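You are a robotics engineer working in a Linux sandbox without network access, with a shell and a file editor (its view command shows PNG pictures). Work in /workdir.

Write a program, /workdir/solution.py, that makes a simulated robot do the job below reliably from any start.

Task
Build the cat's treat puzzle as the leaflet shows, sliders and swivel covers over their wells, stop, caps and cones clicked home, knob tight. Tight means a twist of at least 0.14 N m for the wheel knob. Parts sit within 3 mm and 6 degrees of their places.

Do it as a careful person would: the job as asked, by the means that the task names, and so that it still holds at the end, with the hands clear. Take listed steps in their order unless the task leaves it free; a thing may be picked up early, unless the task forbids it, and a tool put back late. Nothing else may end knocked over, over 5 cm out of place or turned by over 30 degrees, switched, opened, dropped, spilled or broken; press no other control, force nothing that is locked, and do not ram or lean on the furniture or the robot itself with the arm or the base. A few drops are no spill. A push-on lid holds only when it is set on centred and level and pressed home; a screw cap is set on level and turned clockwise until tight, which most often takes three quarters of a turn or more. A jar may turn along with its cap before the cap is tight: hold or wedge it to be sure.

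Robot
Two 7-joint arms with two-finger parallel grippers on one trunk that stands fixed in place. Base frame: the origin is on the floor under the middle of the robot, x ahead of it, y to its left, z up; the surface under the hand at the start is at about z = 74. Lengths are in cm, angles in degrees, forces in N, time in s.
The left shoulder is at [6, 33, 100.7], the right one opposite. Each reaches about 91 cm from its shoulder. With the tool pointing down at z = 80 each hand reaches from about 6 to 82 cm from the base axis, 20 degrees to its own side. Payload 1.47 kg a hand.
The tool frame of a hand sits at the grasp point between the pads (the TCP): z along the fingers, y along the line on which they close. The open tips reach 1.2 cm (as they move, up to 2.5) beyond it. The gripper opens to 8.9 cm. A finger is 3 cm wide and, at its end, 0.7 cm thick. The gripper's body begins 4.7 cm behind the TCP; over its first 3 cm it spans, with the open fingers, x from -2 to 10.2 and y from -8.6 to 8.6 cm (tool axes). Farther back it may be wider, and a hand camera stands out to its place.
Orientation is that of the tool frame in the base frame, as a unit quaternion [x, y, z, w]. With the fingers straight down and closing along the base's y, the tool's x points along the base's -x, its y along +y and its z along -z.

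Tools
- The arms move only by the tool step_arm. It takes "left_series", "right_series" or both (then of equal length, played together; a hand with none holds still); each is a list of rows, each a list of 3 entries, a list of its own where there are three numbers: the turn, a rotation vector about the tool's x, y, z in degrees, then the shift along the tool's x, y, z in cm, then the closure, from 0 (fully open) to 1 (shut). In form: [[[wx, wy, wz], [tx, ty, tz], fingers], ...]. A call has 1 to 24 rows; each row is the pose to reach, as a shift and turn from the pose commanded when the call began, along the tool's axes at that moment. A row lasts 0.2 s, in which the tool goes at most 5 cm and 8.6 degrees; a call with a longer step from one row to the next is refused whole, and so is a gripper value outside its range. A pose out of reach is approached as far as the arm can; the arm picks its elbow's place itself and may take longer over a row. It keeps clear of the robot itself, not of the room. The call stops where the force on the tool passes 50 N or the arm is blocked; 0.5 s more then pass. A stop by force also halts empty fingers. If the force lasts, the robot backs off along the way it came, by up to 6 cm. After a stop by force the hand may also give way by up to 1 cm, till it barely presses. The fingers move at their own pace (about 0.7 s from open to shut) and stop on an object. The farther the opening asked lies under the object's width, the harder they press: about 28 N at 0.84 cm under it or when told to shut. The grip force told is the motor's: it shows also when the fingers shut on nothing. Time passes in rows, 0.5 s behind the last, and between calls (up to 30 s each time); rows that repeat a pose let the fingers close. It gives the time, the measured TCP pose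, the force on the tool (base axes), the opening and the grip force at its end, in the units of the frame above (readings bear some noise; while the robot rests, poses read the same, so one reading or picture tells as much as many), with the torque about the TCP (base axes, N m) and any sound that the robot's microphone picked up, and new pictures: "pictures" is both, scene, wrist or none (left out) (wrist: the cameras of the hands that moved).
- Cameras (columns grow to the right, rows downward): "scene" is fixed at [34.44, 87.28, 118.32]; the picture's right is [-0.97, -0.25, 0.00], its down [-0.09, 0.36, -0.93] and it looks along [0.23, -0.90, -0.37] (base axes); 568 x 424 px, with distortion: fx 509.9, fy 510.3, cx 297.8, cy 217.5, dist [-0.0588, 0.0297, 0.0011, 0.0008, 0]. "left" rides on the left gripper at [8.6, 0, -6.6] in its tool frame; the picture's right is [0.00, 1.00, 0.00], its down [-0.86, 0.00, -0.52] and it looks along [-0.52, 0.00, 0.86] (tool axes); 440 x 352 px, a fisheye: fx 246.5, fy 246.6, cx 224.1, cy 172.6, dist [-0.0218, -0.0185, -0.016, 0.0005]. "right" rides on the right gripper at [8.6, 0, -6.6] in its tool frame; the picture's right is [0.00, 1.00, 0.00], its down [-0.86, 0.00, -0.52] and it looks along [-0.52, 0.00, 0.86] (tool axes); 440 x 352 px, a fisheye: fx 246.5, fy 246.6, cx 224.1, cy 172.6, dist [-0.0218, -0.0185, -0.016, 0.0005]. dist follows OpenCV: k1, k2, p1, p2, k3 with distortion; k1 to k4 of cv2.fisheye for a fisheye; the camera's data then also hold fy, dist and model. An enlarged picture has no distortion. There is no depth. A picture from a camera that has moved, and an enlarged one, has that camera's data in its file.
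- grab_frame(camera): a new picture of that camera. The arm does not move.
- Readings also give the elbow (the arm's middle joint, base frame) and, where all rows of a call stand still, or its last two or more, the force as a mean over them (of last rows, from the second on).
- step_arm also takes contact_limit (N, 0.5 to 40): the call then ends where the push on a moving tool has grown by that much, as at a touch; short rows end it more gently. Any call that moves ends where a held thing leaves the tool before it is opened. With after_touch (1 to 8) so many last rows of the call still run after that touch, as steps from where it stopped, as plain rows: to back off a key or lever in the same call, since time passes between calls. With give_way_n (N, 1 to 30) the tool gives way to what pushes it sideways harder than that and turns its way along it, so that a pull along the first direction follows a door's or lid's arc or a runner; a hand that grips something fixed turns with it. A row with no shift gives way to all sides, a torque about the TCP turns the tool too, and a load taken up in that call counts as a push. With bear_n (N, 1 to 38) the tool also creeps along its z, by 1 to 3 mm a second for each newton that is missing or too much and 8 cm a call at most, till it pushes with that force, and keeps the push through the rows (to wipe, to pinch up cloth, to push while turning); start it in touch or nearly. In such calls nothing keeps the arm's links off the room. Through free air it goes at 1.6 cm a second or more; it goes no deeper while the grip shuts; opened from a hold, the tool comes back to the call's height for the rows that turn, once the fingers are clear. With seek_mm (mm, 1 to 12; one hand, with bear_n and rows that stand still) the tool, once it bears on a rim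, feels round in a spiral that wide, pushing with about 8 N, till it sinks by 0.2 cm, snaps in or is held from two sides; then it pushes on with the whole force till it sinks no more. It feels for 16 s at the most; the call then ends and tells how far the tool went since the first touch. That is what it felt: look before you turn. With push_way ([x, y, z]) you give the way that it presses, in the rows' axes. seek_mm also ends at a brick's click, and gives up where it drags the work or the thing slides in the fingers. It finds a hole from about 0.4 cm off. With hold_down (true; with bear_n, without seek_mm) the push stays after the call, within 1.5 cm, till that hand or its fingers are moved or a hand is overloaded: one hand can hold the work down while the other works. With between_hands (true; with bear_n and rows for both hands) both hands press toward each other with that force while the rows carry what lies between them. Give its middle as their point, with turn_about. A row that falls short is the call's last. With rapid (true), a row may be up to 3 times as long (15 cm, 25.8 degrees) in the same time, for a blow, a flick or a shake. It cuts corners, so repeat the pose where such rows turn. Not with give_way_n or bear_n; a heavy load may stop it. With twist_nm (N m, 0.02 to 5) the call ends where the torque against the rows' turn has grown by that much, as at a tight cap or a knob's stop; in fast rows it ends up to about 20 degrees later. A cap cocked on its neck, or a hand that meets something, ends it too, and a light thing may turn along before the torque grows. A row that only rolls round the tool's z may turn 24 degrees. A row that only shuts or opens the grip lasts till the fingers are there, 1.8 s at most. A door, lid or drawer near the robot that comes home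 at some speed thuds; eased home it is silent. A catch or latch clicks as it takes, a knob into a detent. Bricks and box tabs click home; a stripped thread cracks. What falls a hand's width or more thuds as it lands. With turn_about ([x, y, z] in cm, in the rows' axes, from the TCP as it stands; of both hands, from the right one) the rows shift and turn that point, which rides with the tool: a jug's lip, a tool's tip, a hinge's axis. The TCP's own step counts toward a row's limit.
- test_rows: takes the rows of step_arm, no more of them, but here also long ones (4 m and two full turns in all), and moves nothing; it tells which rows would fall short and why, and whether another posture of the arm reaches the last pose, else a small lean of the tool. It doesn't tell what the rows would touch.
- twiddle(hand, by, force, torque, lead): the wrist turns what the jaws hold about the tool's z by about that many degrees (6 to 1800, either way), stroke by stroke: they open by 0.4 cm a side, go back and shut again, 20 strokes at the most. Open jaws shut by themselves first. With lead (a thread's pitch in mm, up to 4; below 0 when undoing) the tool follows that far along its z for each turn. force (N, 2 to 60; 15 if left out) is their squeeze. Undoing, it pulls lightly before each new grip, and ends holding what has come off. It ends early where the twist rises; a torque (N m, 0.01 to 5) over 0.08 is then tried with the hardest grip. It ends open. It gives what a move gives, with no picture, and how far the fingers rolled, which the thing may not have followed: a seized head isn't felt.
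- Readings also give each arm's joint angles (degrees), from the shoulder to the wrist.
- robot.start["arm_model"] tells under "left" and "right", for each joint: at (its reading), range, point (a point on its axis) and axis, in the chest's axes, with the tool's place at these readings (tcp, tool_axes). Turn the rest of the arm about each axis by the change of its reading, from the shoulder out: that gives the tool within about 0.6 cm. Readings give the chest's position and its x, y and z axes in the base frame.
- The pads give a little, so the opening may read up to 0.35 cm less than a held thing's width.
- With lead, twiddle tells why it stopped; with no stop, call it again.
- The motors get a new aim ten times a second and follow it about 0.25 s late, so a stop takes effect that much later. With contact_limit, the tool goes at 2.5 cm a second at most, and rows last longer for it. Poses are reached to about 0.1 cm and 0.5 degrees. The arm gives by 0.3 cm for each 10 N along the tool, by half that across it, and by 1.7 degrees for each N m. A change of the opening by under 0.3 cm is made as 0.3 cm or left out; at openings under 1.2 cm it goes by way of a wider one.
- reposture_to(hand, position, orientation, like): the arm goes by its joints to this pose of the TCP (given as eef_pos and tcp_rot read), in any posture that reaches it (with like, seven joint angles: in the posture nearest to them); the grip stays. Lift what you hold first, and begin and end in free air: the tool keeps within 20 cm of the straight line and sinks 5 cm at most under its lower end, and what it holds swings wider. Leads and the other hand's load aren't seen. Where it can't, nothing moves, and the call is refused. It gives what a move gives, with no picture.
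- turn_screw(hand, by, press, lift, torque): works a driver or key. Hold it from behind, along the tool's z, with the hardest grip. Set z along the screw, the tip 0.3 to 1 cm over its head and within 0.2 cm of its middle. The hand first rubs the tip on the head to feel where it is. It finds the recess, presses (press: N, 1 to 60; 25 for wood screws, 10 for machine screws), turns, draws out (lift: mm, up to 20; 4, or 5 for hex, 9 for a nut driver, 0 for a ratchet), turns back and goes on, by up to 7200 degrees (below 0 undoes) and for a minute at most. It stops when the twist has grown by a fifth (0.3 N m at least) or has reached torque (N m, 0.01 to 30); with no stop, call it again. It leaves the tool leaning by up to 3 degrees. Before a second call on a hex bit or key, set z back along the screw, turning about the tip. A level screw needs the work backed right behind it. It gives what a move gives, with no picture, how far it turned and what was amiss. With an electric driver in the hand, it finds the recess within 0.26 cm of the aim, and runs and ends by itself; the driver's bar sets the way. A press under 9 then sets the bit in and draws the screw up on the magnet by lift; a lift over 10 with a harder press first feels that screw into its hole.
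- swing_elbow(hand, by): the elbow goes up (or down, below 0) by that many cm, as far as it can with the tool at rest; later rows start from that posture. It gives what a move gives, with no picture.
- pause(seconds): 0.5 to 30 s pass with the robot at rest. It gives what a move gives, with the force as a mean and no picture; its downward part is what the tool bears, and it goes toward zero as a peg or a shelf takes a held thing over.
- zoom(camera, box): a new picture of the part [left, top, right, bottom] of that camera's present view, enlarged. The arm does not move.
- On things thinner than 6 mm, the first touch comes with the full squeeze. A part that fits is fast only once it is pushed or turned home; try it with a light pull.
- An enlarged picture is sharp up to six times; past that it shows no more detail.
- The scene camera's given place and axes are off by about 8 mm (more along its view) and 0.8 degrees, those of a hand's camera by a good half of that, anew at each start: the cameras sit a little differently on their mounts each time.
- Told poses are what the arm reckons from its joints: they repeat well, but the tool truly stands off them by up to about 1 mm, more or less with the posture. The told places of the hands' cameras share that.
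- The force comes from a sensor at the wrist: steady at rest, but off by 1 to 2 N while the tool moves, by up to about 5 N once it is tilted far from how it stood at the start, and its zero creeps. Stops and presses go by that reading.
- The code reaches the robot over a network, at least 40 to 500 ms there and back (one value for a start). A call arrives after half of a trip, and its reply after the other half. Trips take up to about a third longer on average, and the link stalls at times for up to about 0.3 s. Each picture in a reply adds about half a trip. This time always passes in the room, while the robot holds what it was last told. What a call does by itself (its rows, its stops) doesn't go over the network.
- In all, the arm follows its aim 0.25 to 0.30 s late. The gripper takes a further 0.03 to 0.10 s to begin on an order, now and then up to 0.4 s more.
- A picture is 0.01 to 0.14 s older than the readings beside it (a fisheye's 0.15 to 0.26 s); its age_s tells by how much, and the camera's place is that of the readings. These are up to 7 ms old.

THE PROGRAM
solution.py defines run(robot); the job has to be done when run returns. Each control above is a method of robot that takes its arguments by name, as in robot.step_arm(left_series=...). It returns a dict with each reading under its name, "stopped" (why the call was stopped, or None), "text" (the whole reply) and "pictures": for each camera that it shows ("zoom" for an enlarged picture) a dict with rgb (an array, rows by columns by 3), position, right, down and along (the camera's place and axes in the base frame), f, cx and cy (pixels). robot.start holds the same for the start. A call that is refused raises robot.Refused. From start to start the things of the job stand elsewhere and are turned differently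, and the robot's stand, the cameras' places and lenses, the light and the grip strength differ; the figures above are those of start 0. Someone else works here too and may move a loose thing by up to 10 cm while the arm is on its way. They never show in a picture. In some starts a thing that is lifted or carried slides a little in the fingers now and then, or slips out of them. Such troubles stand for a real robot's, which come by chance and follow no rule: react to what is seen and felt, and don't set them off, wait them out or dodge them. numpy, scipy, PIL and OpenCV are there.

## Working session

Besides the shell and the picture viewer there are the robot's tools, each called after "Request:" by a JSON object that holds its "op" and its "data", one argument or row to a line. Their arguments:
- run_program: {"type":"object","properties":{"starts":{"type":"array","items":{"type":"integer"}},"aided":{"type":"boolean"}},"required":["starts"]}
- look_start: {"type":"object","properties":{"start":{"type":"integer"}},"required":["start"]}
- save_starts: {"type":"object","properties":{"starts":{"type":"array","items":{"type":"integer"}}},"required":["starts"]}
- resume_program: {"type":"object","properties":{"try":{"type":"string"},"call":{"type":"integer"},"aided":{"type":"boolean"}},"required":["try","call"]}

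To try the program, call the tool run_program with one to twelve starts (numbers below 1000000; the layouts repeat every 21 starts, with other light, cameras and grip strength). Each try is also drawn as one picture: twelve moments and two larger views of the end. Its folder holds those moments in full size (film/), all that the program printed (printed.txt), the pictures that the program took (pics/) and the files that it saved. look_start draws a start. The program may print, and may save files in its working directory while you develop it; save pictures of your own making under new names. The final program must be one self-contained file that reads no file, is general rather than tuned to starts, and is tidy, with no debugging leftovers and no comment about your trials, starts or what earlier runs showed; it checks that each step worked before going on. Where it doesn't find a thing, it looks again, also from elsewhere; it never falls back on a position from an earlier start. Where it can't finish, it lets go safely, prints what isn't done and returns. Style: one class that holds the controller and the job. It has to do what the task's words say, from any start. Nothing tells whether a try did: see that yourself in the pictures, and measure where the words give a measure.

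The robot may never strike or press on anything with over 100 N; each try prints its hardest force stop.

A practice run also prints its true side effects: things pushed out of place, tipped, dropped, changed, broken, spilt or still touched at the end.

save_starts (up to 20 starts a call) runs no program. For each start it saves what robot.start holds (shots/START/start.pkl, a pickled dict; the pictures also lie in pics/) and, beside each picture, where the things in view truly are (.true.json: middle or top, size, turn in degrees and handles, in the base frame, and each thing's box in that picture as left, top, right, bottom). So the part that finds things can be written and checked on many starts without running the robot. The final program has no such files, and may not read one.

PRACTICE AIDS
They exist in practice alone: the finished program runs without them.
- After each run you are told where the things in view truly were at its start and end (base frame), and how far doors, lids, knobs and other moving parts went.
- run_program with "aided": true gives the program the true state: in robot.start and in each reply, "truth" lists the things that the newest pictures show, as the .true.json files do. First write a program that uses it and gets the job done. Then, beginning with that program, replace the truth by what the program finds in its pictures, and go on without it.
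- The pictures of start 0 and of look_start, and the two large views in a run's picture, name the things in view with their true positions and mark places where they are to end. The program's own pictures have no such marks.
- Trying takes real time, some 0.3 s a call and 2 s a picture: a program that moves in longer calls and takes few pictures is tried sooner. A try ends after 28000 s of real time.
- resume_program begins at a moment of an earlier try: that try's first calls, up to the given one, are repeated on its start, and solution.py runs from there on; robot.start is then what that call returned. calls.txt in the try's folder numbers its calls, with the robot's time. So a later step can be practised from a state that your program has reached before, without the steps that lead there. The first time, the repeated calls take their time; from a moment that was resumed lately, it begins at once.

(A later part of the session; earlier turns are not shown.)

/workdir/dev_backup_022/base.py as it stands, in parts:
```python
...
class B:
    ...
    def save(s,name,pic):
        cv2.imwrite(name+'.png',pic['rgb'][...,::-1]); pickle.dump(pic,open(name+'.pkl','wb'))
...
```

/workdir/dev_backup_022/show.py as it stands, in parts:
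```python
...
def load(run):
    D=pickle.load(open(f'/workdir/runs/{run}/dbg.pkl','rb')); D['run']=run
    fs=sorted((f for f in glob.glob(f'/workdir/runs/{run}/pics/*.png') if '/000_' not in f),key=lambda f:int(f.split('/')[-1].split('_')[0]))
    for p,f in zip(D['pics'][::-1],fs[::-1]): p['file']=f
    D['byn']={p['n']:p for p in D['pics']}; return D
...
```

```bash
cd /workdir; sed -n 480,970p dev/job.py
```

```text
            plans += [(first.cost + second.cost, first)] if second else []
            if len(plans) == 4:
                break
        if not is_upright(rest) and min([cost for cost, _ in plans], default=np.inf) > 26:
            for spot, spin in product(places[:3], spins):
                lying = resting(kind.shape, 125 if kind.period else 90, spin) if head_down else rest
                for ends in turned(spot, lying)[::2]:
                    first = self.transfer(kind, part.pose, [ends], room)
                    second = first and self.transfer(kind, ends[0], turned(spot, righted(kind, lying)), room)
                    plans += [(first.cost + second.cost + 8, first)] if second else []
        for margin in MARGINS:
            if not plans or margin == MARGINS[0] and not is_upright(rest) and min(cost for cost, _ in plans) > 50:
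                room = self.room(without=part, margin=margin)
                room.near = room.heights
                firsts = (self.transfer(kind, part.pose, turned(spot, settled(kind, part.pose, spin)), room, cramped=True)
                          for spot, spin in product(places[:2], spins))
                plans += [(first.cost + 45, first) for first in firsts if first and first.cost < 60]
        if not plans:
            self.doubt(part)
            raise RuntimeError(f"no hand can take the {kind.name} where it lies")
        return min(plans, key=lambda entry: entry[0])[1]

    # ------------------------------------------------------------ handling a part

    def stand_back(self, hand, tool):
        """Go to where the camera has a free view of what lies between the fingers at that pose."""
        turns = [hand_turn(heading_of(tool), np.clip(pitch_of(tool), 0, 50))]
        turns += [hand_turn(self.bearing(hand, tool[:3, 3]), pitch) for pitch in range(0, 51, 10)]
        poses, room = [rigid(tool[:3, 3], turn) @ rigid((0, 0, -back)) for turn in turns for back in (6.5, 10, 14)], self.room()
        self.travel(hand, min(poses, key=lambda pose: max(62.5, stretch_of(pose, self.shoulder[hand])) - min(0, self.headroom(hand, room, pose))))

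    def inspect(self, hand, part):
        """Measure a loose part's pose from near, and which end of a drum is up."""
        kind, point = part.kind, middle_of(part)
        view = self.close_view(hand, point, kind.shape.radius + 1.2)
        seen = self.make_out(kind, point, [view, *part.views], without=part)
        if seen.score < 0.62:
            self.doubt(part)
            raise RuntimeError(f"the {kind.name} is not where it was")
        if kind.hole and (shows_hole(view, kind, seen.pose) if is_upright(seen.pose) else seen.pose[:3, 2] @ part.pose[:3, 2] < 0):
            seen.pose = seen.pose @ rigid(UP * kind.height, rot("y", 180))
        part.pose, part.score = seen.pose, seen.score

    def forget(self, part):
        self.loose, self.fitted = ([other for other in parts if other is not part] for parts in (self.loose, self.fitted))

    def lose(self, part):
        """Note that a part has to be looked for, round the place where it was."""
        on_board = any(other is part for other in self.fitted)
        self.missing = Record(kind=part.kind, pose=self.board @ part.pose if on_board else part.pose)
        self.forget(part)

    def doubt(self, part):
        """Give up on a loose part for now; a place where that has happened twice is passed over."""
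        self.ghosts.append(part)
        self.lose(part)

    def grasp(self, part, plan):
        hand, tool = plan.hand, plan.start @ plan.hold
        self.set_gap(hand, plan.width + plan.play, rows=2 * (plan.play < APPROACH_GAP))
        self.travel(hand, raised(tool, 4))
        part.views = []
        if self.move(hand, tool, contact_limit=6):
            raise RuntimeError(f"the fingers met something over the {part.kind.name}")
        self.set_gap(hand, 0, rows=4)
        if not -0.45 < self.gap(hand) - plan.width < 0.25:
            raise RuntimeError(f"the fingers did not close on the {part.kind.name}")
        self.forget(part)
        self.held = Record(kind=part.kind, hand=hand, width=plan.width, pose=inv(plan.hold), lay=plan.start, step=None, zero=None)
        self.clicked = False

    def pick(self, part, step):
        """Take a loose part in the hold that its next move needs, and give the plan for that move."""
        plan = self.route(part, step)
        for _ in range(3):
            hand, tool = plan.hand, plan.start @ plan.hold
            self.set_gap(hand, plan.width + 2 * APPROACH_GAP, rows=0)
            self.stand_back(hand, tool)
            self.inspect(hand, part)
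            plan = self.route(part, step)
            if plan.hand == hand and norm((plan.start @ plan.hold - tool)[:3, 3]) < 3.5:
                break
        self.grasp(part, plan)
        if not self.lift(1.5):
            raise RuntimeError(f"the {part.kind.name} does not come free")
        self.check_hold()
        return plan

    def lift(self, height):
        """Raise what the fingers hold and tell whether it came free; if it keeps dragging at the hand, go back."""
        hand, start = self.held.hand, self.tool(self.held.hand)
        if all(self.move(hand, raised(start, height), step=0.25, settle=0, contact_limit=5) for _ in range(3)):
            self.move(hand, start)
            return False
        return True

    def check_hold(self):
        if abs(self.gap(self.held.hand) - self.held.width) > 0.6:
            raise RuntimeError(f"the {self.held.kind.name} has slipped from the fingers")

    def held_pose(self):
        return self.tool(self.held.hand) @ self.held.pose

    def push(self):
        """The force on the held part."""
        return self.force(self.held.hand) - self.held.zero

    def release(self):
        """Open the fingers, note where the part is left, and rise clear."""
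        held, pose, self.held = self.held, self.held_pose(), None
        if held.step:
            self.fitted.append(Record(kind=held.kind, pose=inv(self.board) @ pose, step=held.step, hand=held.hand,
                                      hold=inv(held.pose), fast=self.clicked or not held.step.rests_at))
        else:
            self.loose.append(Record(kind=held.kind, pose=pose, score=1.0, views=[]))
        self.set_gap(held.hand, held.width + RELEASE_GAP)
        self.shift(held.hand, UP * 4, step=1.5)

    def set_down(self, end, by_sight=True):
        """Put the held part on the table, to be taken anew."""
        hand = self.held.hand
        self.travel(hand, raised(end, 3.5) @ inv(self.held.pose))
        self.check_hold()
        if by_sight:
            self.see_held()
        self.move(hand, raised(end, 0.8) @ inv(self.held.pose), settle=0, contact_limit=5)
        self.move(hand, raised(end, -0.6) @ inv(self.held.pose), step=0.15, settle=0, contact_limit=3)
        self.check_hold()
        if (self.held_pose() - end)[2, 3] > (1.2 if by_sight else 3):
            in_the_way = norm(GRID - end[:2, 3], axis=2).repeat(2, 0).repeat(2, 1) < 4
            self.strangers[in_the_way] = self.strangers[in_the_way].clip(self.table_z + 3, None)
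            raise RuntimeError(f"something lies where the {self.held.kind.name} was to be put down")
        self.release()

    def put_aside(self):
        """Put the held part on a free place, the same way up as it lay before."""
        hand, held, room = self.held.hand, self.held, self.room()
        held.width, rest = self.gap(hand), settled(held.kind, held.lay)
        ends = np.array([spot @ flat(0, 0, 0, turn) @ rest for spot in self.free_spots(room, self.tool(hand))[:40] for turn in range(0, 360, 30)])
        costs = self.effort(hand, ends @ inv(held.pose)) + np.arange(len(ends)) / 100
        for end in ends[np.argsort(costs)[:np.isfinite(costs).sum()]]:
            if clearance(room, raised(end, 1) @ inv(held.pose), held.width + RELEASE_GAP, self.shoulder[hand]) > 0:
                return self.set_down(end, by_sight=False)
        raise RuntimeError(f"there is no room to put the {held.kind.name} down")

    # ------------------------------------------------------------ fitting a part

    def align(self, place, height):
        """Look at the held part and the board, bring the one to that height over a pose on the other, and give by how much it was off."""
        hand, corners = self.held.hand, self.held.kind.shape.corners
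        self.check_hold()
        close = self.see_held(height)
        self.see_board(hand, self.wide_view(hand), close)
        goal = self.board @ raised(place, height)
        room = self.room()
        room.near = room.heights
        if clearance(room, self.board @ place @ inv(self.held.pose), self.held.width + RELEASE_GAP, self.shoulder[hand]) < -0.35:
            raise RuntimeError(f"the fingers would be in the way of the {self.held.kind.name}")
        miss = norm((apply(goal, corners) - apply(self.held_pose(), corners))[:, :2], axis=1).max()
        if miss > 1.5:
            self.travel(hand, raised(goal, 1) @ inv(self.held.pose))
        elif self.move(hand, goal @ inv(self.held.pose), contact_limit=8):
            raise RuntimeError(f"something is in the way of the {self.held.kind.name}")
        return miss

    def lower(self, step, place):
        """Lower the held part onto a pose on the board, giving way sideways where it catches.

        Gives whether it went in, and how far beside its middle (along the board's y) it met the board.
        """
        hand = self.held.hand

        def left():
            return (inv(self.board) @ self.held_pose())[2, 3] - place[2, 3] - step.rests_at

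        def roll():
            return self.torque(hand, self.held_pose()[:3, 3]) @ self.board[:3, 0]

        self.held.zero, unloaded = self.force(hand), roll()
        for _ in range(7):
            if self.push()[2] < 1.5:
                self.shift(hand, -UP * (left() + 0.7), step=0.2, contact_limit=4)
                aim = self.tool(hand)[:3, 3]
            self.check_hold()
            if self.push()[2] > step.kind.bears or left() < 0.22 and step.kind.form != "knob":
                break
            way = self.push() * [0.02, 0.02, 0] - UP * 0.2
            self.shift(hand, way)
            aim = aim + way
        beside = 100 * (roll() - unloaded) / max(self.push()[2], 3)
        if norm(self.push()) > 2:
            self.shift(hand, self.tool(hand)[:3, 3] - aim)
        return left() < 0.22, beside

    def insert(self, step, place):
        """Put the held part in at a pose on the board; if it does not go in, try off the rail that it met, or close by."""
        hand, height = self.held.hand, step.entry - place[2, 3] + 0.5
        self.travel(hand, self.board @ raised(place, height + 1.1) @ inv(self.held.pose))
        self.align(place, height)
        offset, lead = np.zeros(3), -AIM_SHORT * rot("z", heading_of(inv(self.board) @ self.tool(hand)))[:, 0]
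        for next_offset in 0.12 * np.array([(0, 0, 0), (0, 1, 0), (0, -1, 0), (1, 0, 0), (-1, 0, 0), (0, 0, 0)]):
            aim = rigid(offset + lead) @ place
            for _ in range(4):
                if self.align(aim, height) < 0.15:
                    break
            went_in, beside = self.lower(step, aim)
            if went_in:
                self.held.step = step
                return
            if step.kind.form == "cover":
                raise RuntimeError("the cover has met its pin and tipped in the fingers")
            on_rail = step.kind.form in ("slider", "stop") and abs(beside) > 1
            offset = np.array([next_offset[0], offset[1] - 0.09 * np.sign(beside), 0]) if on_rail else next_offset
            self.move(hand, self.board @ raised(rigid(offset + lead) @ place, height) @ inv(self.held.pose), step=0.5)
        raise RuntimeError(f"the {step.kind.name} does not go in")

    def grip_anew(self):
        """Let the held part settle on the board, and take it again."""
        self.set_gap(self.held.hand, self.held.width + RELEASE_GAP, rows=2)
        self.held.zero = self.force(self.held.hand)
        self.set_gap(self.held.hand, 0)
        self.check_hold()

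    def guide(self, step):
        """Move the held part along its track or about its pin to its place, flat on the board and giving way where it rubs."""
        hand, goal, slides = self.held.hand, self.board @ step.pose, step.kind.form == "slider"
        along, stuck = self.board[:3, 0] * slides, True
        for _ in range(10):
            if stuck:
                self.grip_anew()
            self.shift(hand, (self.push() - along * (self.push() @ along)) * GIVE - UP * 0.04 * stuck)
            pose = self.held_pose()
            way = along * (along @ (goal - pose)[:3, 3])
            turn = 0 if slides else wrap(azimuth(goal[:3, 0]) - azimuth(pose[:3, 0]))
            share = 1 / max(1, norm(way) / 5.5, abs(turn) / 15)
            stuck = bool(self.swing(hand, apply(pose, step.kind.pivot), turn * share, way * share, contact_limit=4.5))
            if share == 1 and not stuck:
                return
        raise RuntimeError(f"the {step.kind.name} sticks")

    def press(self, part):
        """Press a part from above with the shut finger tips, ever harder and without a sideways push, until it clicks."""
        hand, tool = part.hand, self.board @ part.pose @ part.hold
        over = tip_pose(apply(self.board @ part.step.pose, UP * (part.kind.height + 1)), heading_of(tool), pitch_of(tool), 0, inset=0.1)
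        if norm((self.tool(hand) - over)[:2, 3]) > 2:
            self.travel(hand, raised(over, 3))
        self.shift(hand, UP * max(0, over[2, 3] + 0.5 - self.tool(hand)[2, 3]))
        self.set_gap(hand, 0)
        self.move(hand, over)
        zero, sunk, self.clicked = self.force(hand), np.zeros(3), False
        down = -UP - 0.25 * rot("z", self.bearing(hand, over[:3, 3]))[:, 0]  # the arm gives outward as well as upward
        self.shift(hand, -UP * 1.5, step=0.15, contact_limit=4)
        for _ in range(12):
            push = self.force(hand) - zero
            if self.clicked or push[2] > 45.5:
                break
            way = push * [0.02, 0.02, 0] + down * min(0.5, (48 - push[2]) / 28)
            sunk += way
            if self.shift(hand, way, step=0.2):
                sunk[:] = 0
                break
        self.move(hand, rigid(-sunk) @ self.tool(hand), rigid(2 * UP - sunk) @ self.tool(hand), step=0.7)
        part.fast = self.clicked
        if not part.fast:
            raise RuntimeError(f"the {part.kind.name} does not click home")

    def stroke_ends(self, axis):
        """How far the hand can turn the held knob either way."""
        hand, room, start, shoulder = self.held.hand, self.room(), self.tool(self.held.hand), self.shoulder[self.held.hand]

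        def is_easy(pose):
            return strain(pose, shoulder) < 1.5 + 2 * strain(start, shoulder) and clearance(room, raised(pose, -0.9), 4, shoulder) > -0.3

        ends = []
        for way in (1, -1):
            poses = list(takewhile(is_easy, (swung(start, axis, way * angle) for angle in range(6, 73, 6))))
            while poses and "every row is in reach" not in self.call("test_rows", **{hand + "_series": self.rows(hand, start, poses)})["text"]:
                poses = poses[:-2]
            ends.append(6 * way * len(poses))
        return ends

    def screw(self):
        """Turn the held knob clockwise about its upright axis, stroke by stroke, until its twist shows that it is tight."""
        hand, centre = self.held.hand, self.held.pose[:3, 3] * [1, 0, 1]

        def axis():
            return apply(self.tool(hand), centre)

        first, last = self.stroke_ends(axis())
        self.held.zero, zero = self.force(hand), self.torque(hand, axis())[2]
        self.shift(hand, -UP * 0.12)
        angle, turned, twists = 0, 0, [0, 0]
        while turned < 9 * 360 and first > last:
            if angle <= last:
                self.set_gap(hand, self.held.width + 1, rows=2)
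                self.swing(hand, axis(), first - angle, np.zeros(3))
                angle, self.held.zero, zero = first, self.force(hand), self.torque(hand, axis())[2]
                self.set_gap(hand, 0)
            turn = min(angle - last, 30 if twists[-1] < 0.07 else max(1.5, 100 * (TIGHT + 0.03 - twists[-1])))
            push = self.push() * [1, 1, 0]
            relief = push * GIVE * max(0, 1 - 2 / (norm(push) + 1e-9))
            self.swing(hand, axis(), -turn, relief - UP * turn * THREAD_PITCH / 360)
            self.check_hold()
            angle, turned = angle - turn, turned + turn
            twists.append(self.torque(hand, axis())[2] - zero)
            if min(twists[-2:]) > TIGHT:
                self.clicked = True
                return
        raise RuntimeError("the knob does not get tight")

    def locate(self, view, part, enough=0.45):
        """Measure a fitted part's pose on the board, and tell whether it shows there."""
        blockers = [(BOARD, self.board), *self.blockers(without=part)]
        height = part.step.pose[2, 3] + part.step.rests_at * (not part.fast)
        start = self.board @ flat(*part.pose[:2, 3], height, azimuth(part.pose[:3, 0]))
        sigma = (0.4, 0.4, 0.05 if part.fast else 0.3, 0.5, 0.5, 5)
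        result = refit(view, part.kind.shape, start, sigma, [(0, 0, -8), (0, 0, 8)], blockers=blockers, enough=0.7)
        if result.share > enough:
            part.pose = inv(self.board) @ result.pose
        return result.share > enough

    def views_of(self, part):
        """A close and a wide view of a part on the board, which is placed anew by them."""
        hand, shape = part.hand, part.kind.shape
        self.set_gap(hand, 7, rows=0)
        self.stand_back(hand, self.board @ part.pose @ part.hold)
        close = self.close_view(hand, apply(self.board @ part.pose, shape.centre), shape.radius + 1.5)
        wide = self.wide_view(hand)
        self.see_board(hand, wide, close)
        return close, wide

    def look_at(self, part):
        """Measure a fitted part from near; if it is not there, see whether it has moved along its track or about its pin."""
        kind, goal = part.kind, part.step.pose
        close, wide = self.views_of(part)
        if self.locate(close, part):
            return
        if part.fast and part.step.rests_at:  # what has clicked home stays there, even if it shows badly
            part.pose = rigid(goal[:3, 3], part.pose[:3, :3])
            return
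        ways = {"slider": [flat(x, TRACK_Y, 0) for x in np.arange(-12, BAY_X + 0.5, 0.5)],
                "cover": [swung(goal, apply(goal, kind.pivot), turn) for turn in range(0, 360, 8)]}.get(kind.form, [goal])
        matches = [colour_match(wide, kind, self.board @ pose, self.blockers(without=part)) for pose in ways]
        if max(matches) > 0.5:
            part.pose = ways[np.argmax(matches)]
        else:
            self.lose(part)
        raise RuntimeError(f"the {kind.name} is not where it was left")

    def has_dropped_in(self, step):
        """Whether a part that went missing over its place has fallen into it; it then counts as fitted."""
        place = self.board @ step.pose
        plan = norm((self.missing.pose - place)[:2, 3]) < 4 and self.transfer(step.kind, place, [[place]], self.room())
        if not plan:
            return False
        part = Record(kind=step.kind, pose=step.pose, step=step, hand=plan.hand, hold=plan.hold, fast=not step.rests_at)
        close, _ = self.views_of(part)
        if self.locate(close, part, enough=0.68 if step.kind.colour == "grey" else 0.8) and is_in_place(step, part.pose):
            self.fitted.append(part)
        return bool(self.fitted_part(step))

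    def take_again(self, part):
        """Take hold of a fitted part so that it can be brought to its place or turned."""
        pose = self.board @ part.pose
        ways = min(self.goals(part.step), key=lambda ways: angle_between(ways[0], pose))
        plan = self.transfer(part.kind, pose, [ways[part.kind.form == "slider":]], self.room(without=part))
        if not plan:
            raise RuntimeError(f"no hand can take the {part.kind.name} on the board")
        self.grasp(part, plan)
        self.held.step = part.step

    # ------------------------------------------------------------ the job

    def fetch(self, step):
        """Get a part for the step into a hand, upright and held so that it can go in, and give its pose on the board."""
        kind = step.kind
        for _ in range(8):
            if not any(part.kind is kind for part in self.loose):
                self.survey(sought=kind if self.strangers is not None else None)
            parts = [part for part in self.loose if part.kind is kind]
            if not parts:
                self.ghosts = []
                break
            plan = self.pick(max(parts, key=lambda part: part.score + is_upright(part.pose) + 2 * look_up(self.under_board(), middle_of(part))), step)
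            if plan.final:
                return inv(self.board) @ plan.end
            self.set_down(plan.end)
        raise RuntimeError(f"no {kind.name} could be fetched")

    def fitted_part(self, step):
        return next((part for part in self.fitted if part.step is step), None)

    def finish_held(self, step):
        if step.kind.form == "knob":
            self.screw()
        elif step.kind.form == "slider" or not is_in_place(step, inv(self.board) @ self.held_pose()) and step.kind.form == "cover":
            self.guide(step)
        self.release()

    def carry_out(self, step):
        """Fit a part and make it fast, then look at it and set it right until it sits as it should."""
        if not self.fitted_part(step):
            self.insert(step, self.fetch(step))
            self.finish_held(step)
            if not self.fitted_part(step).fast:
                self.press(self.fitted_part(step))
        for _ in range(4):
            part = self.fitted_part(step)
            self.look_at(part)
            placed = is_in_place(step, part.pose)
            if placed and part.fast:
                return
            if step.kind.form in ("slider", "cover") or placed and step.kind.form == "knob":
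                self.take_again(part)
                self.finish_held(step)
            elif placed:
                self.press(part)
        if step.kind.form not in ("slider", "cover") and not (part.fast and step.rests_at):
            self.lose(part)
        raise RuntimeError(f"the {step.kind.name} is not in its place")

    def let_go(self):
        """Get the hands empty and clear."""
        if self.held:
            self.call("pause", seconds=1)
            hand = self.held.hand
            if self.held.step:
                self.release()
            elif self.gap(hand) > 0.3 and self.lift(4) and self.gap(hand) > 0.3:
                self.put_aside()
            else:
                self.missing, self.held = Record(kind=self.held.kind, pose=self.held_pose()), None
        for hand in HANDS:
            if self.tool(hand)[2, 3] < self.table_z + 9:
                if self.closure[hand] == 1 and self.gap(hand) > 0.3:
                    self.set_gap(hand, self.gap(hand) + RELEASE_GAP)
                self.shift(hand, UP * 4, step=1.5)

    def recover(self, step, thorough):
        """After a trouble, let go and look again at whatever may have changed."""
        aim = self.aim
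        self.let_go()
        if self.strangers is None:
            return
        if aim and look_up(cv2.dilate(self.under_board(), disc(4)), aim.tool[:3, 3]) and not self.missing:
            self.look_over_board()
        if self.missing and not self.has_dropped_in(step):
            self.look_round(self.missing.kind, middle_of(self.missing))
            thorough |= self.is_short_of(self.missing.kind)
        self.missing = None
        if thorough:
            self.survey(sought=step.kind)

    def do(self, step):
        """Carry out one step of the leaflet, beginning anew after each trouble; tell whether it is done."""
        self.bad_aims = []
        for attempt in range(10):
            try:
                if attempt:
                    self.recover(step, thorough=attempt == 5)
                self.carry_out(step)
                return True
            except self.troubles as trouble:
                print(f"Trouble with the {step.kind.name}: {trouble}.")
                self.bad_aims += [self.aim] if self.aim else []
        return False

    def review(self):
        """Look over the built puzzle from above, and give the steps whose parts do not show in their places."""
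        try:
            views = self.look_over_board()
            self.see_board(None, *views)
        except self.troubles:
            return STEPS
        parts = map(self.fitted_part, STEPS)
        return [part.step for part in parts if not (self.locate(views[int(part.step.pose[0, 3] > 0)], part) and is_in_place(part.step, part.pose))]

    def build(self):
        """Do the leaflet's steps in their order, check the whole and set it right, and end with the hands clear."""
        for hand in HANDS:
            self.park(hand)
        undone, doubtful = list(dropwhile(self.do, STEPS)), STEPS
        for _ in range(2):
            if doubtful and not undone:
                doubtful = self.review()
                undone = [step for step in doubtful if not self.do(step)]
        with suppress(*self.troubles):
            self.let_go()
        for hand in HANDS:
            self.park(hand)
        print("Not done: " + ", ".join(step.kind.name for step in undone) if undone else "The puzzle is built.")
```

```bash
cd /workdir; cat dev/plan.py; cat dev/debug.py; cat dev/run_full.py; cat dev/run_final.py; cat dev/build.sh
```

```text
# ---------------------------------------------------------------- room and reach

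FINE_CELL, FINE_SIZE = CELL / 2, 2 * np.array(GRID.shape[:2])
WRIST_BACK, WRIST_OFFSET, UPPER_ARM, FOREARM, ARM_LENGTH = 24.7, 7.6, 29.8, 35.1, 63.7
APPROACH_GAP, RELEASE_GAP = 1.4, 0.8
MARGINS = (1.3, 0.85, 0.45, 0.0)  # round the hand's body; the smaller ones serve only where there is no more room
HEAD_DOWN = 179.9  # a hair short of half a turn, so that the pose still tells its spin


def paint(chart, shape, pose):
    """Raise a fine chart of heights to the tops of a shape's solids."""
    for solid in shape.solids:
        points = apply(pose, solid)
        corners = ((points[:, :2] - GRID[0, 0] + CELL / 2) / FINE_CELL - 0.5)[:, ::-1]
        mask = cv2.fillConvexPoly(np.zeros(chart.shape, np.uint8), cv2.convexHull(np.int32(corners * 16)), 1, shift=4)
        chart[mask > 0] = chart[mask > 0].clip(points[:, 2].max(), None)
    return chart


def make_room(heights, margin):
    """Charts of heights with margins for the fingers, for the hand's body and for the wrist."""
    coarse = cv2.dilate(heights, np.ones((2, 2), np.uint8))[1::2, 1::2]
    return Record(heights=heights, near=cv2.dilate(heights, disc(0.25, FINE_CELL)),
                  far=cv2.dilate(coarse, disc(margin)), wide=cv2.dilate(coarse, disc(6)))


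def surface(xs, ys, zs, step):
    """Points on the faces of a box."""
    axes = [np.linspace(low, high, 1 + int(np.ceil(abs(high - low) / step))) for low, high in (xs, ys, zs)]
    points = box(*axes)
    return points[((points == points.min(0)) | (points == points.max(0))).any(1)]


@lru_cache(maxsize=None)
def hand_points(gap):
    """Points on the fingers and points on the rest of the hand."""
    tip, half = tip_depth(gap), gap / 2
    fingers = np.vstack([surface((-1.5, 1.5), (half, half + 0.73), (tip - 2.4, tip), 0.6),
                         surface((-0.9, 0.9), (half + 1.0, half + 1.38), (tip - 2.4, tip - 1.17), 0.6),
                         surface((-1.6, 1.6), (half, half + 2.0), (tip - 4.4, tip - 3.0), 0.8)])
    links = surface((-1.9, 1.9), (half + 0.5, half + 4.2), (-6.5, tip - 5.4), 1.3)
    body = [surface((-3.8, 3.8), (-5.5, 5.5), (-16, -5.2), 1.6), surface((6.5, 10.2), (-3, 3), (-11, -4.7), 1.3),
            surface((-6.3, -3.8), (-3, 3), (-13.5, -9.5), 2), links, links * [1, -1, 1]]
    return np.vstack([fingers, fingers * [1, -1, 1]]), np.vstack(body)


def wrist_of(tools, shoulder):
    """Where the arm's wrist joint lies: it is set off from the tool's axis toward the arm."""
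    axis = tools[..., :3, 2]
    behind = tools[..., :3, 3] - WRIST_BACK * axis
    inward = (shoulder - behind) * [1, 1, 0]
    inward = inward - axis * (inward * axis).sum(-1, keepdims=True)
    return behind + WRIST_OFFSET * inward / (norm(inward, axis=-1, keepdims=True) + 1e-9)


def stretch_of(tool, shoulder):
    return norm(wrist_of(tool, shoulder) - shoulder)


def clearance(room, tool, gap, shoulder):
    """How far the hand could sink before it comes too near to anything."""
    fingers, body = (apply(tool, points) for points in hand_points(round(gap, 1)))
    wrist = wrist_of(tool, shoulder)
    return min((fingers[:, 2] - look_up(room.near, fingers)).min() - 0.08, (body[:, 2] - look_up(room.far, body)).min() - 0.7,
               wrist[2] - look_up(room.wide, wrist) - 7)


def strain(tools, shoulder):
    """How awkward tool poses are for the arm; infinite where it does not get there."""
    wrist = wrist_of(tools, shoulder)
    reach = wrist - shoulder
    stretch = norm(reach, axis=-1)
    at_wrist = np.arccos(((stretch ** 2 + FOREARM ** 2 - UPPER_ARM ** 2) / (2 * stretch * FOREARM)).clip(-1, 1))
    forearm = np.degrees(np.arcsin(reach[..., 2] / stretch) - at_wrist) + 77
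    out = tools[..., :3, 3] - shoulder
    bearing = np.arctan2(out[..., 1], out[..., 0])
    twist = np.abs(wrap(np.degrees(np.arctan2(tools[..., 1, 1], tools[..., 0, 1]) - bearing) + 90))
    lean = np.degrees(np.arccos(-tools[..., 2, 2].clip(-1, 1)))
    outward = tools[..., 0, 2] * np.cos(bearing) + tools[..., 1, 2] * np.sin(bearing)
    cost = (twist / 100) ** 2 + lean / 15 + (stretch - 59).clip(0) ** 2 / 8 + (30 - stretch).clip(0) / 5
    bend = forearm - np.degrees(np.arctan2(outward, -tools[..., 2, 2]))
    cost += ((28 - bend).clip(0) / 10) ** 2 + ((15 - bend).clip(0) / 3) ** 2 + (bend - 85).clip(0) / 10 + np.sin(np.radians(lean)) - outward
    cost += (np.abs(wrist[..., 1]) - 50).clip(0) / 2 + (-np.degrees(bearing) * np.sign(shoulder[1]) - 55).clip(0) / 2
    return np.where((stretch < ARM_LENGTH) & (stretch > 20) & (twist < 140), cost, np.inf)


def tip_pose(point, heading, pitch, gap, inset=0.375):
    """The tool's pose with the lowest edge of its finger tips at the point's height, and the tips over the point."""
    turn = hand_turn(heading, pitch)
    along = (inset - 1.5) * np.clip(pitch / 45, -1, 1)
    rise = (1.5 - abs(along)) * abs(np.sin(np.radians(pitch)))
    return rigid(point + UP * rise - turn @ [along, 0, tip_depth(gap)], turn)


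def middle_of(part):
    return apply(part.pose, part.kind.shape.centre)


def settled(kind, pose, spin=0):
    """The pose on a level ground, over the origin, in which a part would be put down with the same side up; head down, it takes any spin."""
    tilt = tilt_of(pose)
    if tilt < (38 if kind.wall else 75):
        return resting(kind.shape, 0)
    if tilt > (142 if kind.wall else 160):
        return resting(kind.shape, HEAD_DOWN, spin)
    return resting(kind.shape, 90 if kind.wall else tilt, 90 * round(spin_of(pose) / 90) if kind.period else spin_of(pose))


def righted(kind, rest):
    """A resting pose tipped back toward upright, by a quarter turn at most."""
    return resting(kind.shape, max(0, tilt_of(rest) - 90), spin_of(rest))


def pad_overlap(kind, hold, width):
    """Over what length the pads bear on a drum's wall or on an upright handle."""
    length = kind.wall or kind.height - 0.2
    along = apply(inv(hold), np.linspace((0, 0, 0), (0, 0, length), 30))
    return length * np.mean((np.abs(along[:, 0]) < 1.5) & (np.abs(along[:, 2] - tip_depth(width) + 1.5) < 1.5))


def holds(kind, pose, end, cramped):
    """Ways to hold a part that is to rest as in `end` afterwards; where it is `cramped`, also higher up.

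    Each has the tool's pose in the part's frame, the width between the fingers, a cost, and the height
    from which the part has to fall at the end because the finger tips stand out under it.
    """
    rest, up = settled(kind, pose, spin_of(end)), end[2, :3]
    waist = apply(rest, UP * max(kind.wall, 0.6) / 2)
    if is_upright(rest):
        low, high = kind.floor, (kind.wall or kind.height) - 0.7
        turns = range(0, 360, 90 if len(kind.widths) > 1 else 6 if cramped else 15)
        ways = [(turn, kind.widths[turn // 90 % len(kind.widths)], waist[:2]) for turn in turns]
    else:
        low, high = 0.2, waist[2] - 0.3
        ways = [(turn, np.ptp(apply(rest, kind.shape.corners)[:, 0]), (0, waist[1])) for turn in (90, 270)]
    result = []
    if rest[2, :3] @ up > 0.78:
        if kind.wall and abs(up[2]) < 0.5:
            ways += [(turn, kind.height, (0, 0)) for turn in (0, 180)]
        stances = [(pitch, 0) for pitch in range(0, 51, 10)] + list(product((0, 10, 30, 40) if cramped else (0, 10), (-0.95, 0.95)))
        for (heading, width, place), (pitch, aside), height in product(ways, stances, np.linspace(low, high, 3 if cramped else 1)):
            tool = tip_pose(np.r_[place, height] + rot("z", heading)[:, 0] * aside, heading, pitch, width)
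            result.append(Record(tool=inv(rest) @ tool, width=width, cost=5 * abs(aside) + 2 * (height - low), fall=0))
        return [hold for hold in result if not (kind.wall or is_upright(rest)) or pad_overlap(kind, hold.tool, hold.width) > 0.35]
    for (heading, width, place), pitch in product(ways, (-35, -30, 55, 60)):
        tool = inv(rest) @ tip_pose(np.r_[place, low], heading, pitch, width)
        spare = (apply(tool, box((-1.5, 1.5), (0,), (tip_depth(width),))) @ up).min() - (kind.shape.corners @ up).min() - 0.15
        spare = spare if kind.wall else min(spare, 0)
        tries = [Record(tool=rigid(-up * (spare + fall)) @ tool, width=width, cost=3 * fall, fall=fall) for fall in (0, 0.2, 0.4, 0.6)]
        result += [hold for hold in tries if tool[:3, 2] @ up < -0.4 and (not kind.wall or pad_overlap(kind, hold.tool, width) > 0.42)][:1]
    return result


# ================= development only
import pickle, time, traceback
def instrument(robot):
    LOG=open('log.txt','w'); S=Record(n=0,depth=0,pics=[],fits=[],arm=[])
    def say(*a):
        print(' '*S.depth+' '.join(str(x) for x in a),file=LOG,flush=True)
    def v3(v,n=2): return '['+' '.join('%.*f'%(n,x) for x in v)+']'
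    def d6(d): return v3(d[:3])+v3(np.degrees(d[3:]),1)
    P=PuzzleBuilder
    oc=P.call
    def call(self,name,**a):
        S.n+=1
        try: r=oc(self,name,**a)
        except Exception as e:
            say('#%d'%S.n,name,'REFUSED',e); raise
        if name=='test_rows':
            say(' #%d'%S.n,'test_rows',len(a.get('left_series') or a.get('right_series')),repr(r['text'])[:600],[k for k in r if not k.startswith(('left','right'))]); return r
        extra=[l for l in r['text'].split('\n') if l.strip() and not l.startswith(('left_','right_','chest','time')) and 'allow' not in l and 'picture' not in l and 'stops so far' not in l and name!='swing_elbow' or 'leant' in l]
        hand=a.get('hand') or ('left' if 'left_series' in a else 'right')
        S.arm.append((S.n,name,hand,self.state['time_s'],self.state[hand+'_joint angles'],self.state[hand+'_elbow'],self.state[hand+'_eef_pos']))
        if abs(self.state[hand+'_elbow'][1])>50 or name=='swing_elbow': say('  elbow #%d'%S.n,name[:5],hand,v3(self.state[hand+'_elbow'],0),v3(self.state[hand+'_joint angles'],0))
        opts={k:v for k,v in a.items() if not k.endswith('series') and k not in('position','orientation','like','hand')}
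        st=r.get('stopped') or ''
        extra=[l for l in extra if not (st and st[:30] in l)]
        if 'changed by as much' in st: st='TOUCH'
        if name not in('zoom','grab_frame') and (st or extra or (opts and name not in('reposture_to','swing_elbow')) or norm(self.force(hand))>7):
            t=self.tool(hand)
            say(' #%d'%S.n,hand[0],name[:4],' '.join('%s=%s'%(k[:7],v) for k,v in opts.items()),v3(t[:3,3]),'F',v3(self.state[hand+'_contact_force'],1),'Tz %.2f'%self.state[hand+'_torque'][2],'gap %.2f'%self.gap(hand),st[:200],' / '.join(extra)[:300])
        return r
    P.call=call
    ov=P.view
    def view(self,hand,picture):
        v=ov(self,hand,picture); v.n=S.n
        S.pics.append(dict(n=S.n,hand=hand,picture={k:x for k,x in picture.items() if k!='rgb'},tool=v.tool,gap=self.gap(hand),mount=self.mount[hand],wood=self.wood[hand],board=self.board,
            held=self.held and (self.held.kind.name,self.held.pose),fitted=[(p.kind.name,p.pose) for p in self.fitted],loose=[(p.kind.name,p.pose) for p in self.loose],z=self.table_z))
        return v
    P.view=view
    def wrap_(name,before=None,after=None):
        if not hasattr(P,name): return
        f=getattr(P,name)
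        def g(self,*a,**k):
            m=before(self,*a,**k) if before else None
            try: r=f(self,*a,**k)
            except Exception as e:
                if not getattr(e,'told',0): say('!!',name,'#%d'%S.n,repr(e)); e.told=1
                raise
            if after: after(self,m,r,*a,**k)
            return r
        setattr(P,name,g)
    def joints(b,h): return v3(b.state[h+'_joint angles'],0)
    def pitch(t): return np.degrees(np.arcsin(t[2,0]))
    wrap_('do',lambda b,s:say('==',s.kind.name,'#%d t=%.0f'%(S.n,b.state['time_s'])))
    wrap_('calibrate',None,lambda b,m,r,h,v:say('calib',h,'z %.2f'%r,d6(difference(b.mount[h]@rigid(CAMERA),rigid(CAMERA))),v3(b.board[:3,3])))
    wrap_('take_stock',None,lambda b,m,r,*a:say('stock',len(b.loose),' '.join('%s(%.0f,%.0f)%.2f'%(p.kind.name[:3],*middle_of(p)[:2],p.score) for p in b.loose)))
    wrap_('make_out',None,lambda b,m,r,k,p,vs,**kw:len(vs)>1 and r.score>.45 and say('   make_out',[getattr(v,'n',0) for v in vs],k.name,v3(p,0),'->',v3(middle_of(r),1),'tilt %.0f score %.2f'%(tilt_of(r.pose),r.score)))
    wrap_('inspect',lambda b,h,p:middle_of(p),lambda b,m,r,h,p:say(' inspect #%d'%S.n,h,v3(middle_of(p)),'moved',v3(middle_of(p)-m),'score %.2f tilt %.0f'%(p.score,tilt_of(p.pose))))
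    wrap_('pick',None,lambda b,m,r,*a:say(' picked',r.hand,'final' if r.final else 'relay'+v3(r.end[:2,3],0),'pitch %.0f cost %.1f gap %.2f'%(pitch(b.tool(r.hand)),r.cost,b.gap(r.hand)),joints(b,r.hand)))
    def last(name):
        f=[f for f in S.fits[-40:] if (f[1]=='board')==(name=='board') and S.n-f[0][0]<2]
        return 'sh %.2f/%d x%d'%(max(x[3] for x in f),f[-1][4],len(f)) if f else ''
    wrap_('see_held',lambda b,*a:b.held.pose,lambda b,m,r,*a:say(' held #%d'%r.n,d6(difference(b.held.pose,m)),last('p')))
    wrap_('see_board',lambda b,*a:b.board,lambda b,m,r,*a:say(' board #%d'%S.n,d6(difference(b.board,m,m[:3,:3])),'z %.2f'%b.board[2,3],last('board')))
    wrap_('lower',lambda b,*a:(b.tool(b.held.hand),S.n),lambda b,m,r,s,p:say(' LOWERED',s.kind.name,r[0],'beside %.1f'%r[1],'left %.2f'%((inv(b.board)@b.held_pose())[2,3]-p[2,3]),'calls',S.n-m[1],'gave(tool)',v3(((b.tool(b.held.hand)-m[0])[:3,3]@hand_turn(heading_of(m[0]),0))[:2]),'board',v3(((b.tool(b.held.hand)-m[0])[:3,3]@b.board[:3,:3])[:2]),'pitch %.0f'%pitch(m[0]),joints(b,b.held.hand)))
    def sw_after(b,m,r,h,point,deg,way,**k):
        if b.held and b.held.kind.form=='knob' and b.held.step:
            if deg<0:
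                S.turned-=deg; tw=b.torque(h,point)[2]
                if abs(tw-S.tz)>.05 or norm(b.push())>6 or r: say('   twist #%d turned %.0f by %.1f %.3f'%(S.n,S.turned,deg,tw-S.tz),'F',v3(b.push(),1),'gap %.2f'%b.gap(h),r or '')
            else: S.tz=b.torque(h,point)[2]
    wrap_('swing',None,sw_after)
    def sc_before(b):
        S.turned=0; S.tz=b.torque(b.held.hand,b.held_pose()[:3,3])[2]; say(' >> screw #%d'%S.n); return b.held_pose()
    wrap_('screw',sc_before,lambda b,m,r:say(' SCREWED #%d turned %.0f'%(S.n,S.turned),v3((b.held_pose()-m)[:3,3])))
    wrap_('stroke_ends',None,lambda b,m,r,*a:say('  stroke ends',r))
    wrap_('locate',None,lambda b,m,r,v,p,*a,**k:say(' CHECK #%d'%v.n,p.kind.name,d6(difference(p.pose,p.step.pose)),r,last('p')))
    wrap_('look_round',lambda b,k,p:(say(' look_round #%d'%S.n,k.name,v3(p,0)),len(b.loose))[1],lambda b,m,r,*a:say(' found',' '.join('%s%s%.2f/%.0f'%(p.kind.name[:3],v3(middle_of(p),1),p.score,tilt_of(p.pose)) for p in b.loose[m:])))
    wrap_('park',lambda b,h:norm(b.tool(h)[:2,3]-(36,40*SIDE[h]))>2 and joints(b,h),lambda b,m,r,h:m and say(' parked',h,m))
    for n in ('review','has_dropped_in','take_again','put_aside','recover','look_over_board','survey','grip_anew'): wrap_(n,lambda b,*a,n=n,**k:say(' >>',n,'#%d'%S.n))
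    for n in ('travel','route','align','press','guide','look_at','set_down','insert','grasp','fetch','carry_out'): wrap_(n)
    of=globals()['fit']
    def fit_(views,shape,*a,**k):
        r=of(views,shape,*a,**k)
        name='board' if shape is BOARD else next((n for n,s in SHAPES.items() if s is shape),'hand')
        S.fits.append(([getattr(v,'n',-1) for v in views],name,r.pose,r.share,r.seen)); return r
    globals()['fit']=fit_
    def hole_(view,kind,pose):
        radii = 0.7 * kind.hole, (kind.hole + kind.widths[0] / 2) / 2
        inner, outer = (sample(view.rgb, project(view, apply(pose, circle(0, 0, kind.height, radius)))[None])[0].sum(1) for radius in radii)
        r=oh(view,kind,pose); say('  hole',kind.name,'%.2f'%np.median(inner / (outer + 0.01)),r); return r
    oh=globals()['shows_hole']; globals()['shows_hole']=hole_
    S.say=say
    return S
def dump(S,b):
    pickle.dump(dict(arm=S.arm,pics=S.pics,fits=S.fits,mount=b.mount,board=b.board,strangers=b.strangers,bare=b.bare),open('dbg.pkl','wb'))
def run(robot):
    S=instrument(robot); b=PuzzleBuilder(robot); t=time.time()
    import builtins
    globals()['print']=lambda *a,**k:(builtins.print(*a,**k) if 'file' in k or 'rouble' not in str(a[0]) else None)
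    try: b.build()
    except Exception: S.say(traceback.format_exc()); print('CRASH')
    finally:
        S.say('END calls',S.n,'real %.0f cpu %.0f'%(time.time()-t,time.process_time())); dump(S,b)


def run(robot):
    PuzzleBuilder(robot).build()
#!/bin/sh
# build.sh run-file
cd /workdir; cat dev/core.py dev/find.py dev/plan.py dev/job.py "$@" > solution.py
python3 -c "import ast;ast.parse(open('/workdir/solution.py').read())"
```

```bash
cd /workdir; python3 - <<'E'
from PIL import Image, ImageDraw
import glob
fs=sorted(glob.glob('runs/027_start62/film/*.png'))
ims=[Image.open(f) for f in fs]
print([i.size for i in ims])
E
head -30 runs/027_start62/calls.txt; wc -l runs/027_start62/calls.txt; grep -n -i -E 'repost|swing' runs/027_start62/calls.txt | head -60; ls runs | grep -E 'start(20|41|62)$'; ls shots
```

```text
[(640, 400), (640, 400), (640, 400), (640, 400), (640, 400), (640, 400), (640, 400), (640, 400), (640, 400), (640, 400), (640, 400), (640, 400)]
1 3.6 s reposture_to
2 6.8 s reposture_to
3 9.0 s step_arm
4 9.1 s grab_frame
5 11.3 s step_arm
6 11.4 s grab_frame
7 13.8 s step_arm
8 13.9 s grab_frame
9 16.4 s step_arm
10 16.4 s grab_frame
11 18.4 s reposture_to
12 20.8 s step_arm
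13 20.8 s grab_frame
14 23.1 s step_arm
15 23.1 s grab_frame
16 25.6 s step_arm
17 25.6 s grab_frame
18 28.7 s step_arm
19 28.7 s grab_frame
20 32.2 s step_arm
21 36.7 s step_arm
22 38.3 s step_arm
23 40.1 s step_arm
24 44.7 s step_arm
25 46.3 s step_arm
26 48.9 s step_arm
27 48.9 s grab_frame
28 51.6 s step_arm
29 51.6 s grab_frame
30 53.9 s step_arm
901 runs/027_start62/calls.txt
1:1 3.6 s reposture_to
2:2 6.8 s reposture_to
11:11 18.4 s reposture_to
34:34 64.4 s reposture_to
110:110 200.5 s reposture_to
124:124 221.3 s reposture_to
204:204 335.3 s reposture_to
234:234 376.2 s reposture_to
344:344 532.7 s swing_elbow
372:372 561.6 s swing_elbow
403:403 601.0 s swing_elbow
404:404 602.2 s reposture_to
458:458 684.7 s reposture_to
508:508 754.0 s swing_elbow
509:509 755.3 s reposture_to
585:585 871.7 s swing_elbow
588:588 878.1 s swing_elbow
589:589 882.5 s reposture_to
601:601 906.6 s swing_elbow
603:603 909.6 s swing_elbow
669:669 989.5 s swing_elbow
900:900 1359.4 s swing_elbow
901:901 1360.7 s reposture_to
018_start20
021_start41
027_start62
0
1
10
11
12
13
14
15
16
17
18
19
2
20
3
4
5
6
7
8
9
```

Request:
{"op": "look_start", "data": {
  "start": 62
}}

```text
time_s: 0.0
left_eef_pos: [46.4, 26.48, 98.9]
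left_tcp_rot: [0.0, 1.0, 0.0, 0.001]
left_contact_force: [0.2, 0.0, 0.1]
left_torque: [0.0, 0.03, 0.0]
left_finger_gap: 8.87
left_finger_force: 0.2
left_joint angles: [84.7, -33.4, -63.3, 124.7, -30.8, 74.1, -145.0]
left_elbow: [9.41, 47.49, 126.51]
right_eef_pos: [42.42, -18.52, 102.26]
right_tcp_rot: [0.0, 1.0, 0.0, 0.0]
right_contact_force: [0.1, 0.1, -0.1]
right_torque: [-0.01, 0.02, 0.0]
right_finger_gap: 8.87
right_finger_force: 0.1
right_joint angles: [81.4, -27.9, -49.5, 123.9, -21.5, 76.1, -139.2]
right_elbow: [8.29, -44.2, 128.21]
chest position: [-0.01, -0.01, 100.7]
chest axes: [[1.0, 0.0, 0.0], [0.0, 1.0, 0.0], [0.0, 0.0, 1.0]]
pictures: runs/028_start62/pics/000_scene.png, runs/028_start62/pics/000_right.png, runs/028_start62/pics/000_left.png
```

View /workdir/runs/028_start62/pics/000_scene.png

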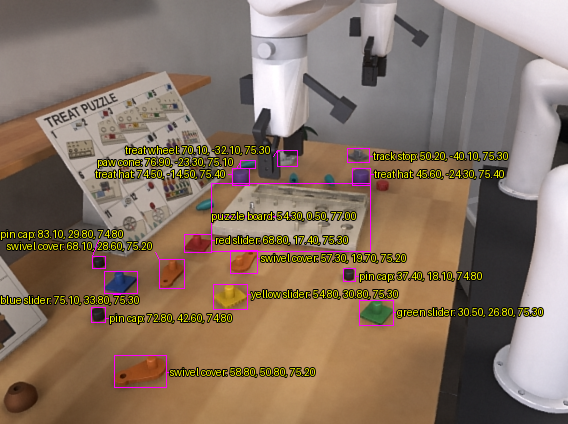

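```bash
cd /workdir; python3 - <<'E'
from PIL import Image, ImageDraw
import glob
fs=sorted(glob.glob('runs/027_start62/film/*.png'))
ims=[Image.open(f).convert('RGB') for f in fs]
W=Image.new('RGB',(1280,800))
for k,i in enumerate([0,4,7,11]):
    W.paste(ims[i],((k%2)*640,(k//2)*400))
W.save('v/a.png')
E
ls shots/20 shots/20/*; python3 - <<'E'
import json,glob
for f in sorted(glob.glob('/workdir/shots/20/**/*.true.json',recursive=True)):
    d=json.load(open(f)); print(f)
    items=d if isinstance(d,list) else d.get('things',d)
    for it in (items if isinstance(items,list) else items.items()):
        s=json.dumps(it)
        if any(w in s for w in('door','wall','desk','table','shel','study')): print('  ',s[:400])
E
```

```text
shots/20/start.pkl

shots/20:
pics
start.pkl

shots/20/pics:
000_left.json
000_left.png
000_left.true.json
000_right.json
000_right.png
000_right.true.json
000_scene.json
000_scene.png
000_scene.true.json
/workdir/shots/20/pics/000_left.true.json
/workdir/shots/20/pics/000_right.true.json
/workdir/shots/20/pics/000_scene.true.json
```

View /workdir/v/a.png

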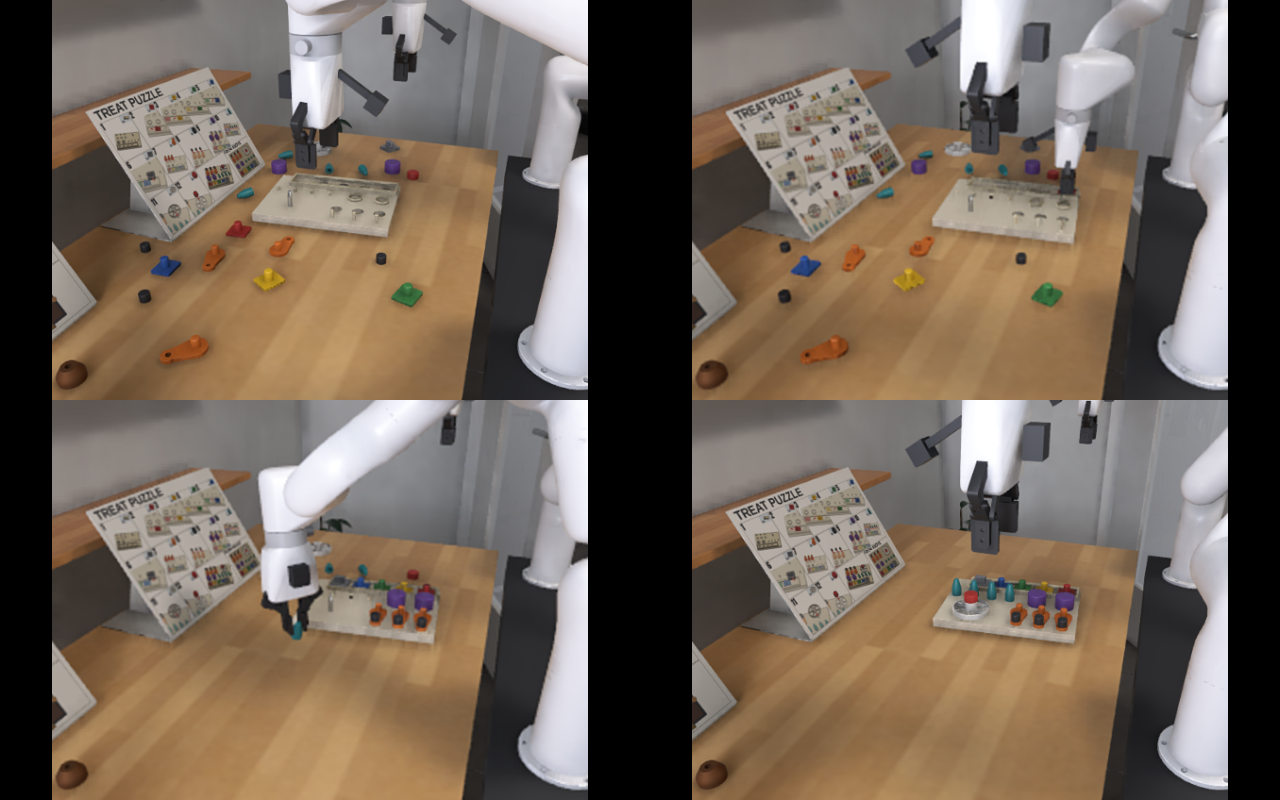

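```bash
cd /workdir; python3 - <<'E'
from PIL import Image, ImageDraw
import glob
fs=sorted(glob.glob('runs/027_start62/film/*.png'))
ims=[Image.open(f).convert('RGB') for f in fs]
W=Image.new('RGB',(6*230,2*300))
for k,im in enumerate(ims):
    c=im.crop((400,0,590,250)).resize((228,300)); ImageDraw.Draw(c).text((2,2),fs[k].split('/')[-1],fill='yellow')
    W.paste(c,((k%6)*230,(k//6)*300))
W.save('v/a.png')
E
sed -n '500,680p' runs/027_start62/calls.txt | tr '\n' ';' | sed 's/ s step_arm//g; s/ s grab_frame/G/g; s/ s zoom/Z/g'; ls runs/027_start62/pics | head -20; ls runs/027_start62/pics | wc -l
```

```text
500 742.4;501 743.6;502 744.8;503 746.8;504 748.1;505 748.2Z;506 748.3G;507 752.6;508 754.0 s swing_elbow;509 755.3 s reposture_to;510 759.8;511 759.8Z;512 761.7;513 764.1;514 765.8;515 767.6;516 770.2;517 770.3Z;518 772.0;519 774.3;520 775.7;521 776.9;522 778.7;523 780.3;524 782.1;525 782.2Z;526 784.1;527 786.5;528 788.4;529 790.2;530 791.4;531 792.6;532 794.0;533 795.3;534 796.7;535 796.8Z;536 798.5;537 800.7;538 802.1;539 803.3;540 804.9;541 806.7;542 806.7Z;543 808.3;544 810.7;545 812.3;546 814.1;547 817.6;548 817.6Z;549 817.7G;550 820.1;551 820.2Z;552 820.3G;553 821.4;554 823.9;555 825.3;556 826.5;557 827.3;558 828.7;559 829.7;560 832.5;561 833.7;562 834.9;563 836.1;564 837.3;565 839.3;566 840.6;567 840.6Z;568 840.7G;569 846.2;570 846.3Z;571 848.4;572 850.7;573 852.4;574 854.1;575 856.7;576 858.2 s pause;577 859.4;578 861.7;579 861.8G;580 863.7;581 863.8G;582 865.7;583 865.7G;584 870.6;585 871.7 s swing_elbow;586 871.8Z;587 876.6;588 878.1 s swing_elbow;589 882.5 s reposture_to;590 886.1;591 888.6;592 890.4;593 892.2;594 896.6;595 896.7Z;596 898.5;597 900.8;598 902.2;599 903.4;600 905.3;601 906.6 s swing_elbow;602 908.2;603 909.6 s swing_elbow;604 910.9;605 912.3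;606 912.3Z;607 914.3;608 916.7;609 918.3;610 920.1;611 921.3;612 922.9;613 924.3;614 925.7;615 927.1;616 928.3;617 928.4Z;618 930.2;619 932.2;620 933.6;621 934.8;622 936.3;623 937.5;624 937.5Z;625 939.1;626 941.5;627 943.1;628 945.0;629 947.4;630 947.5Z;631 947.6G;632 949.2;633 949.3Z;634 949.4G;635 950.5;636 950.6Z;637 950.7G;638 951.9;639 953.7;640 954.5;641 955.3;642 956.1;643 956.9;644 957.8;645 959.0;646 959.0Z;647 959.1G;648 960.3;649 962.7;650 964.1;651 965.3;652 966.1;653 967.7;654 968.7;655 971.1;656 972.3;657 973.5;658 974.7;659 975.9;660 977.9;661 979.2;662 979.3Z;663 979.4G;664 983.2;665 983.2Z;666 985.4;667 986.9;668 988.1;669 989.5 s swing_elbow;670 990.9;671 993.2;672 994.8;673 996.6;674 997.9;675 999.6;676 1001.2;677 1002.8;678 1004.4;679 1005.6;680 1005.6Z;000_left.json
000_left.png
000_right.json
000_right.png
000_scene.json
000_scene.png
005_left.json
005_left.png
007_left.json
007_left.png
010_left.json
010_left.png
012_left.json
012_left.png
016_right.json
016_right.png
018_right.json
018_right.png
020_right.json
020_right.png
386
```

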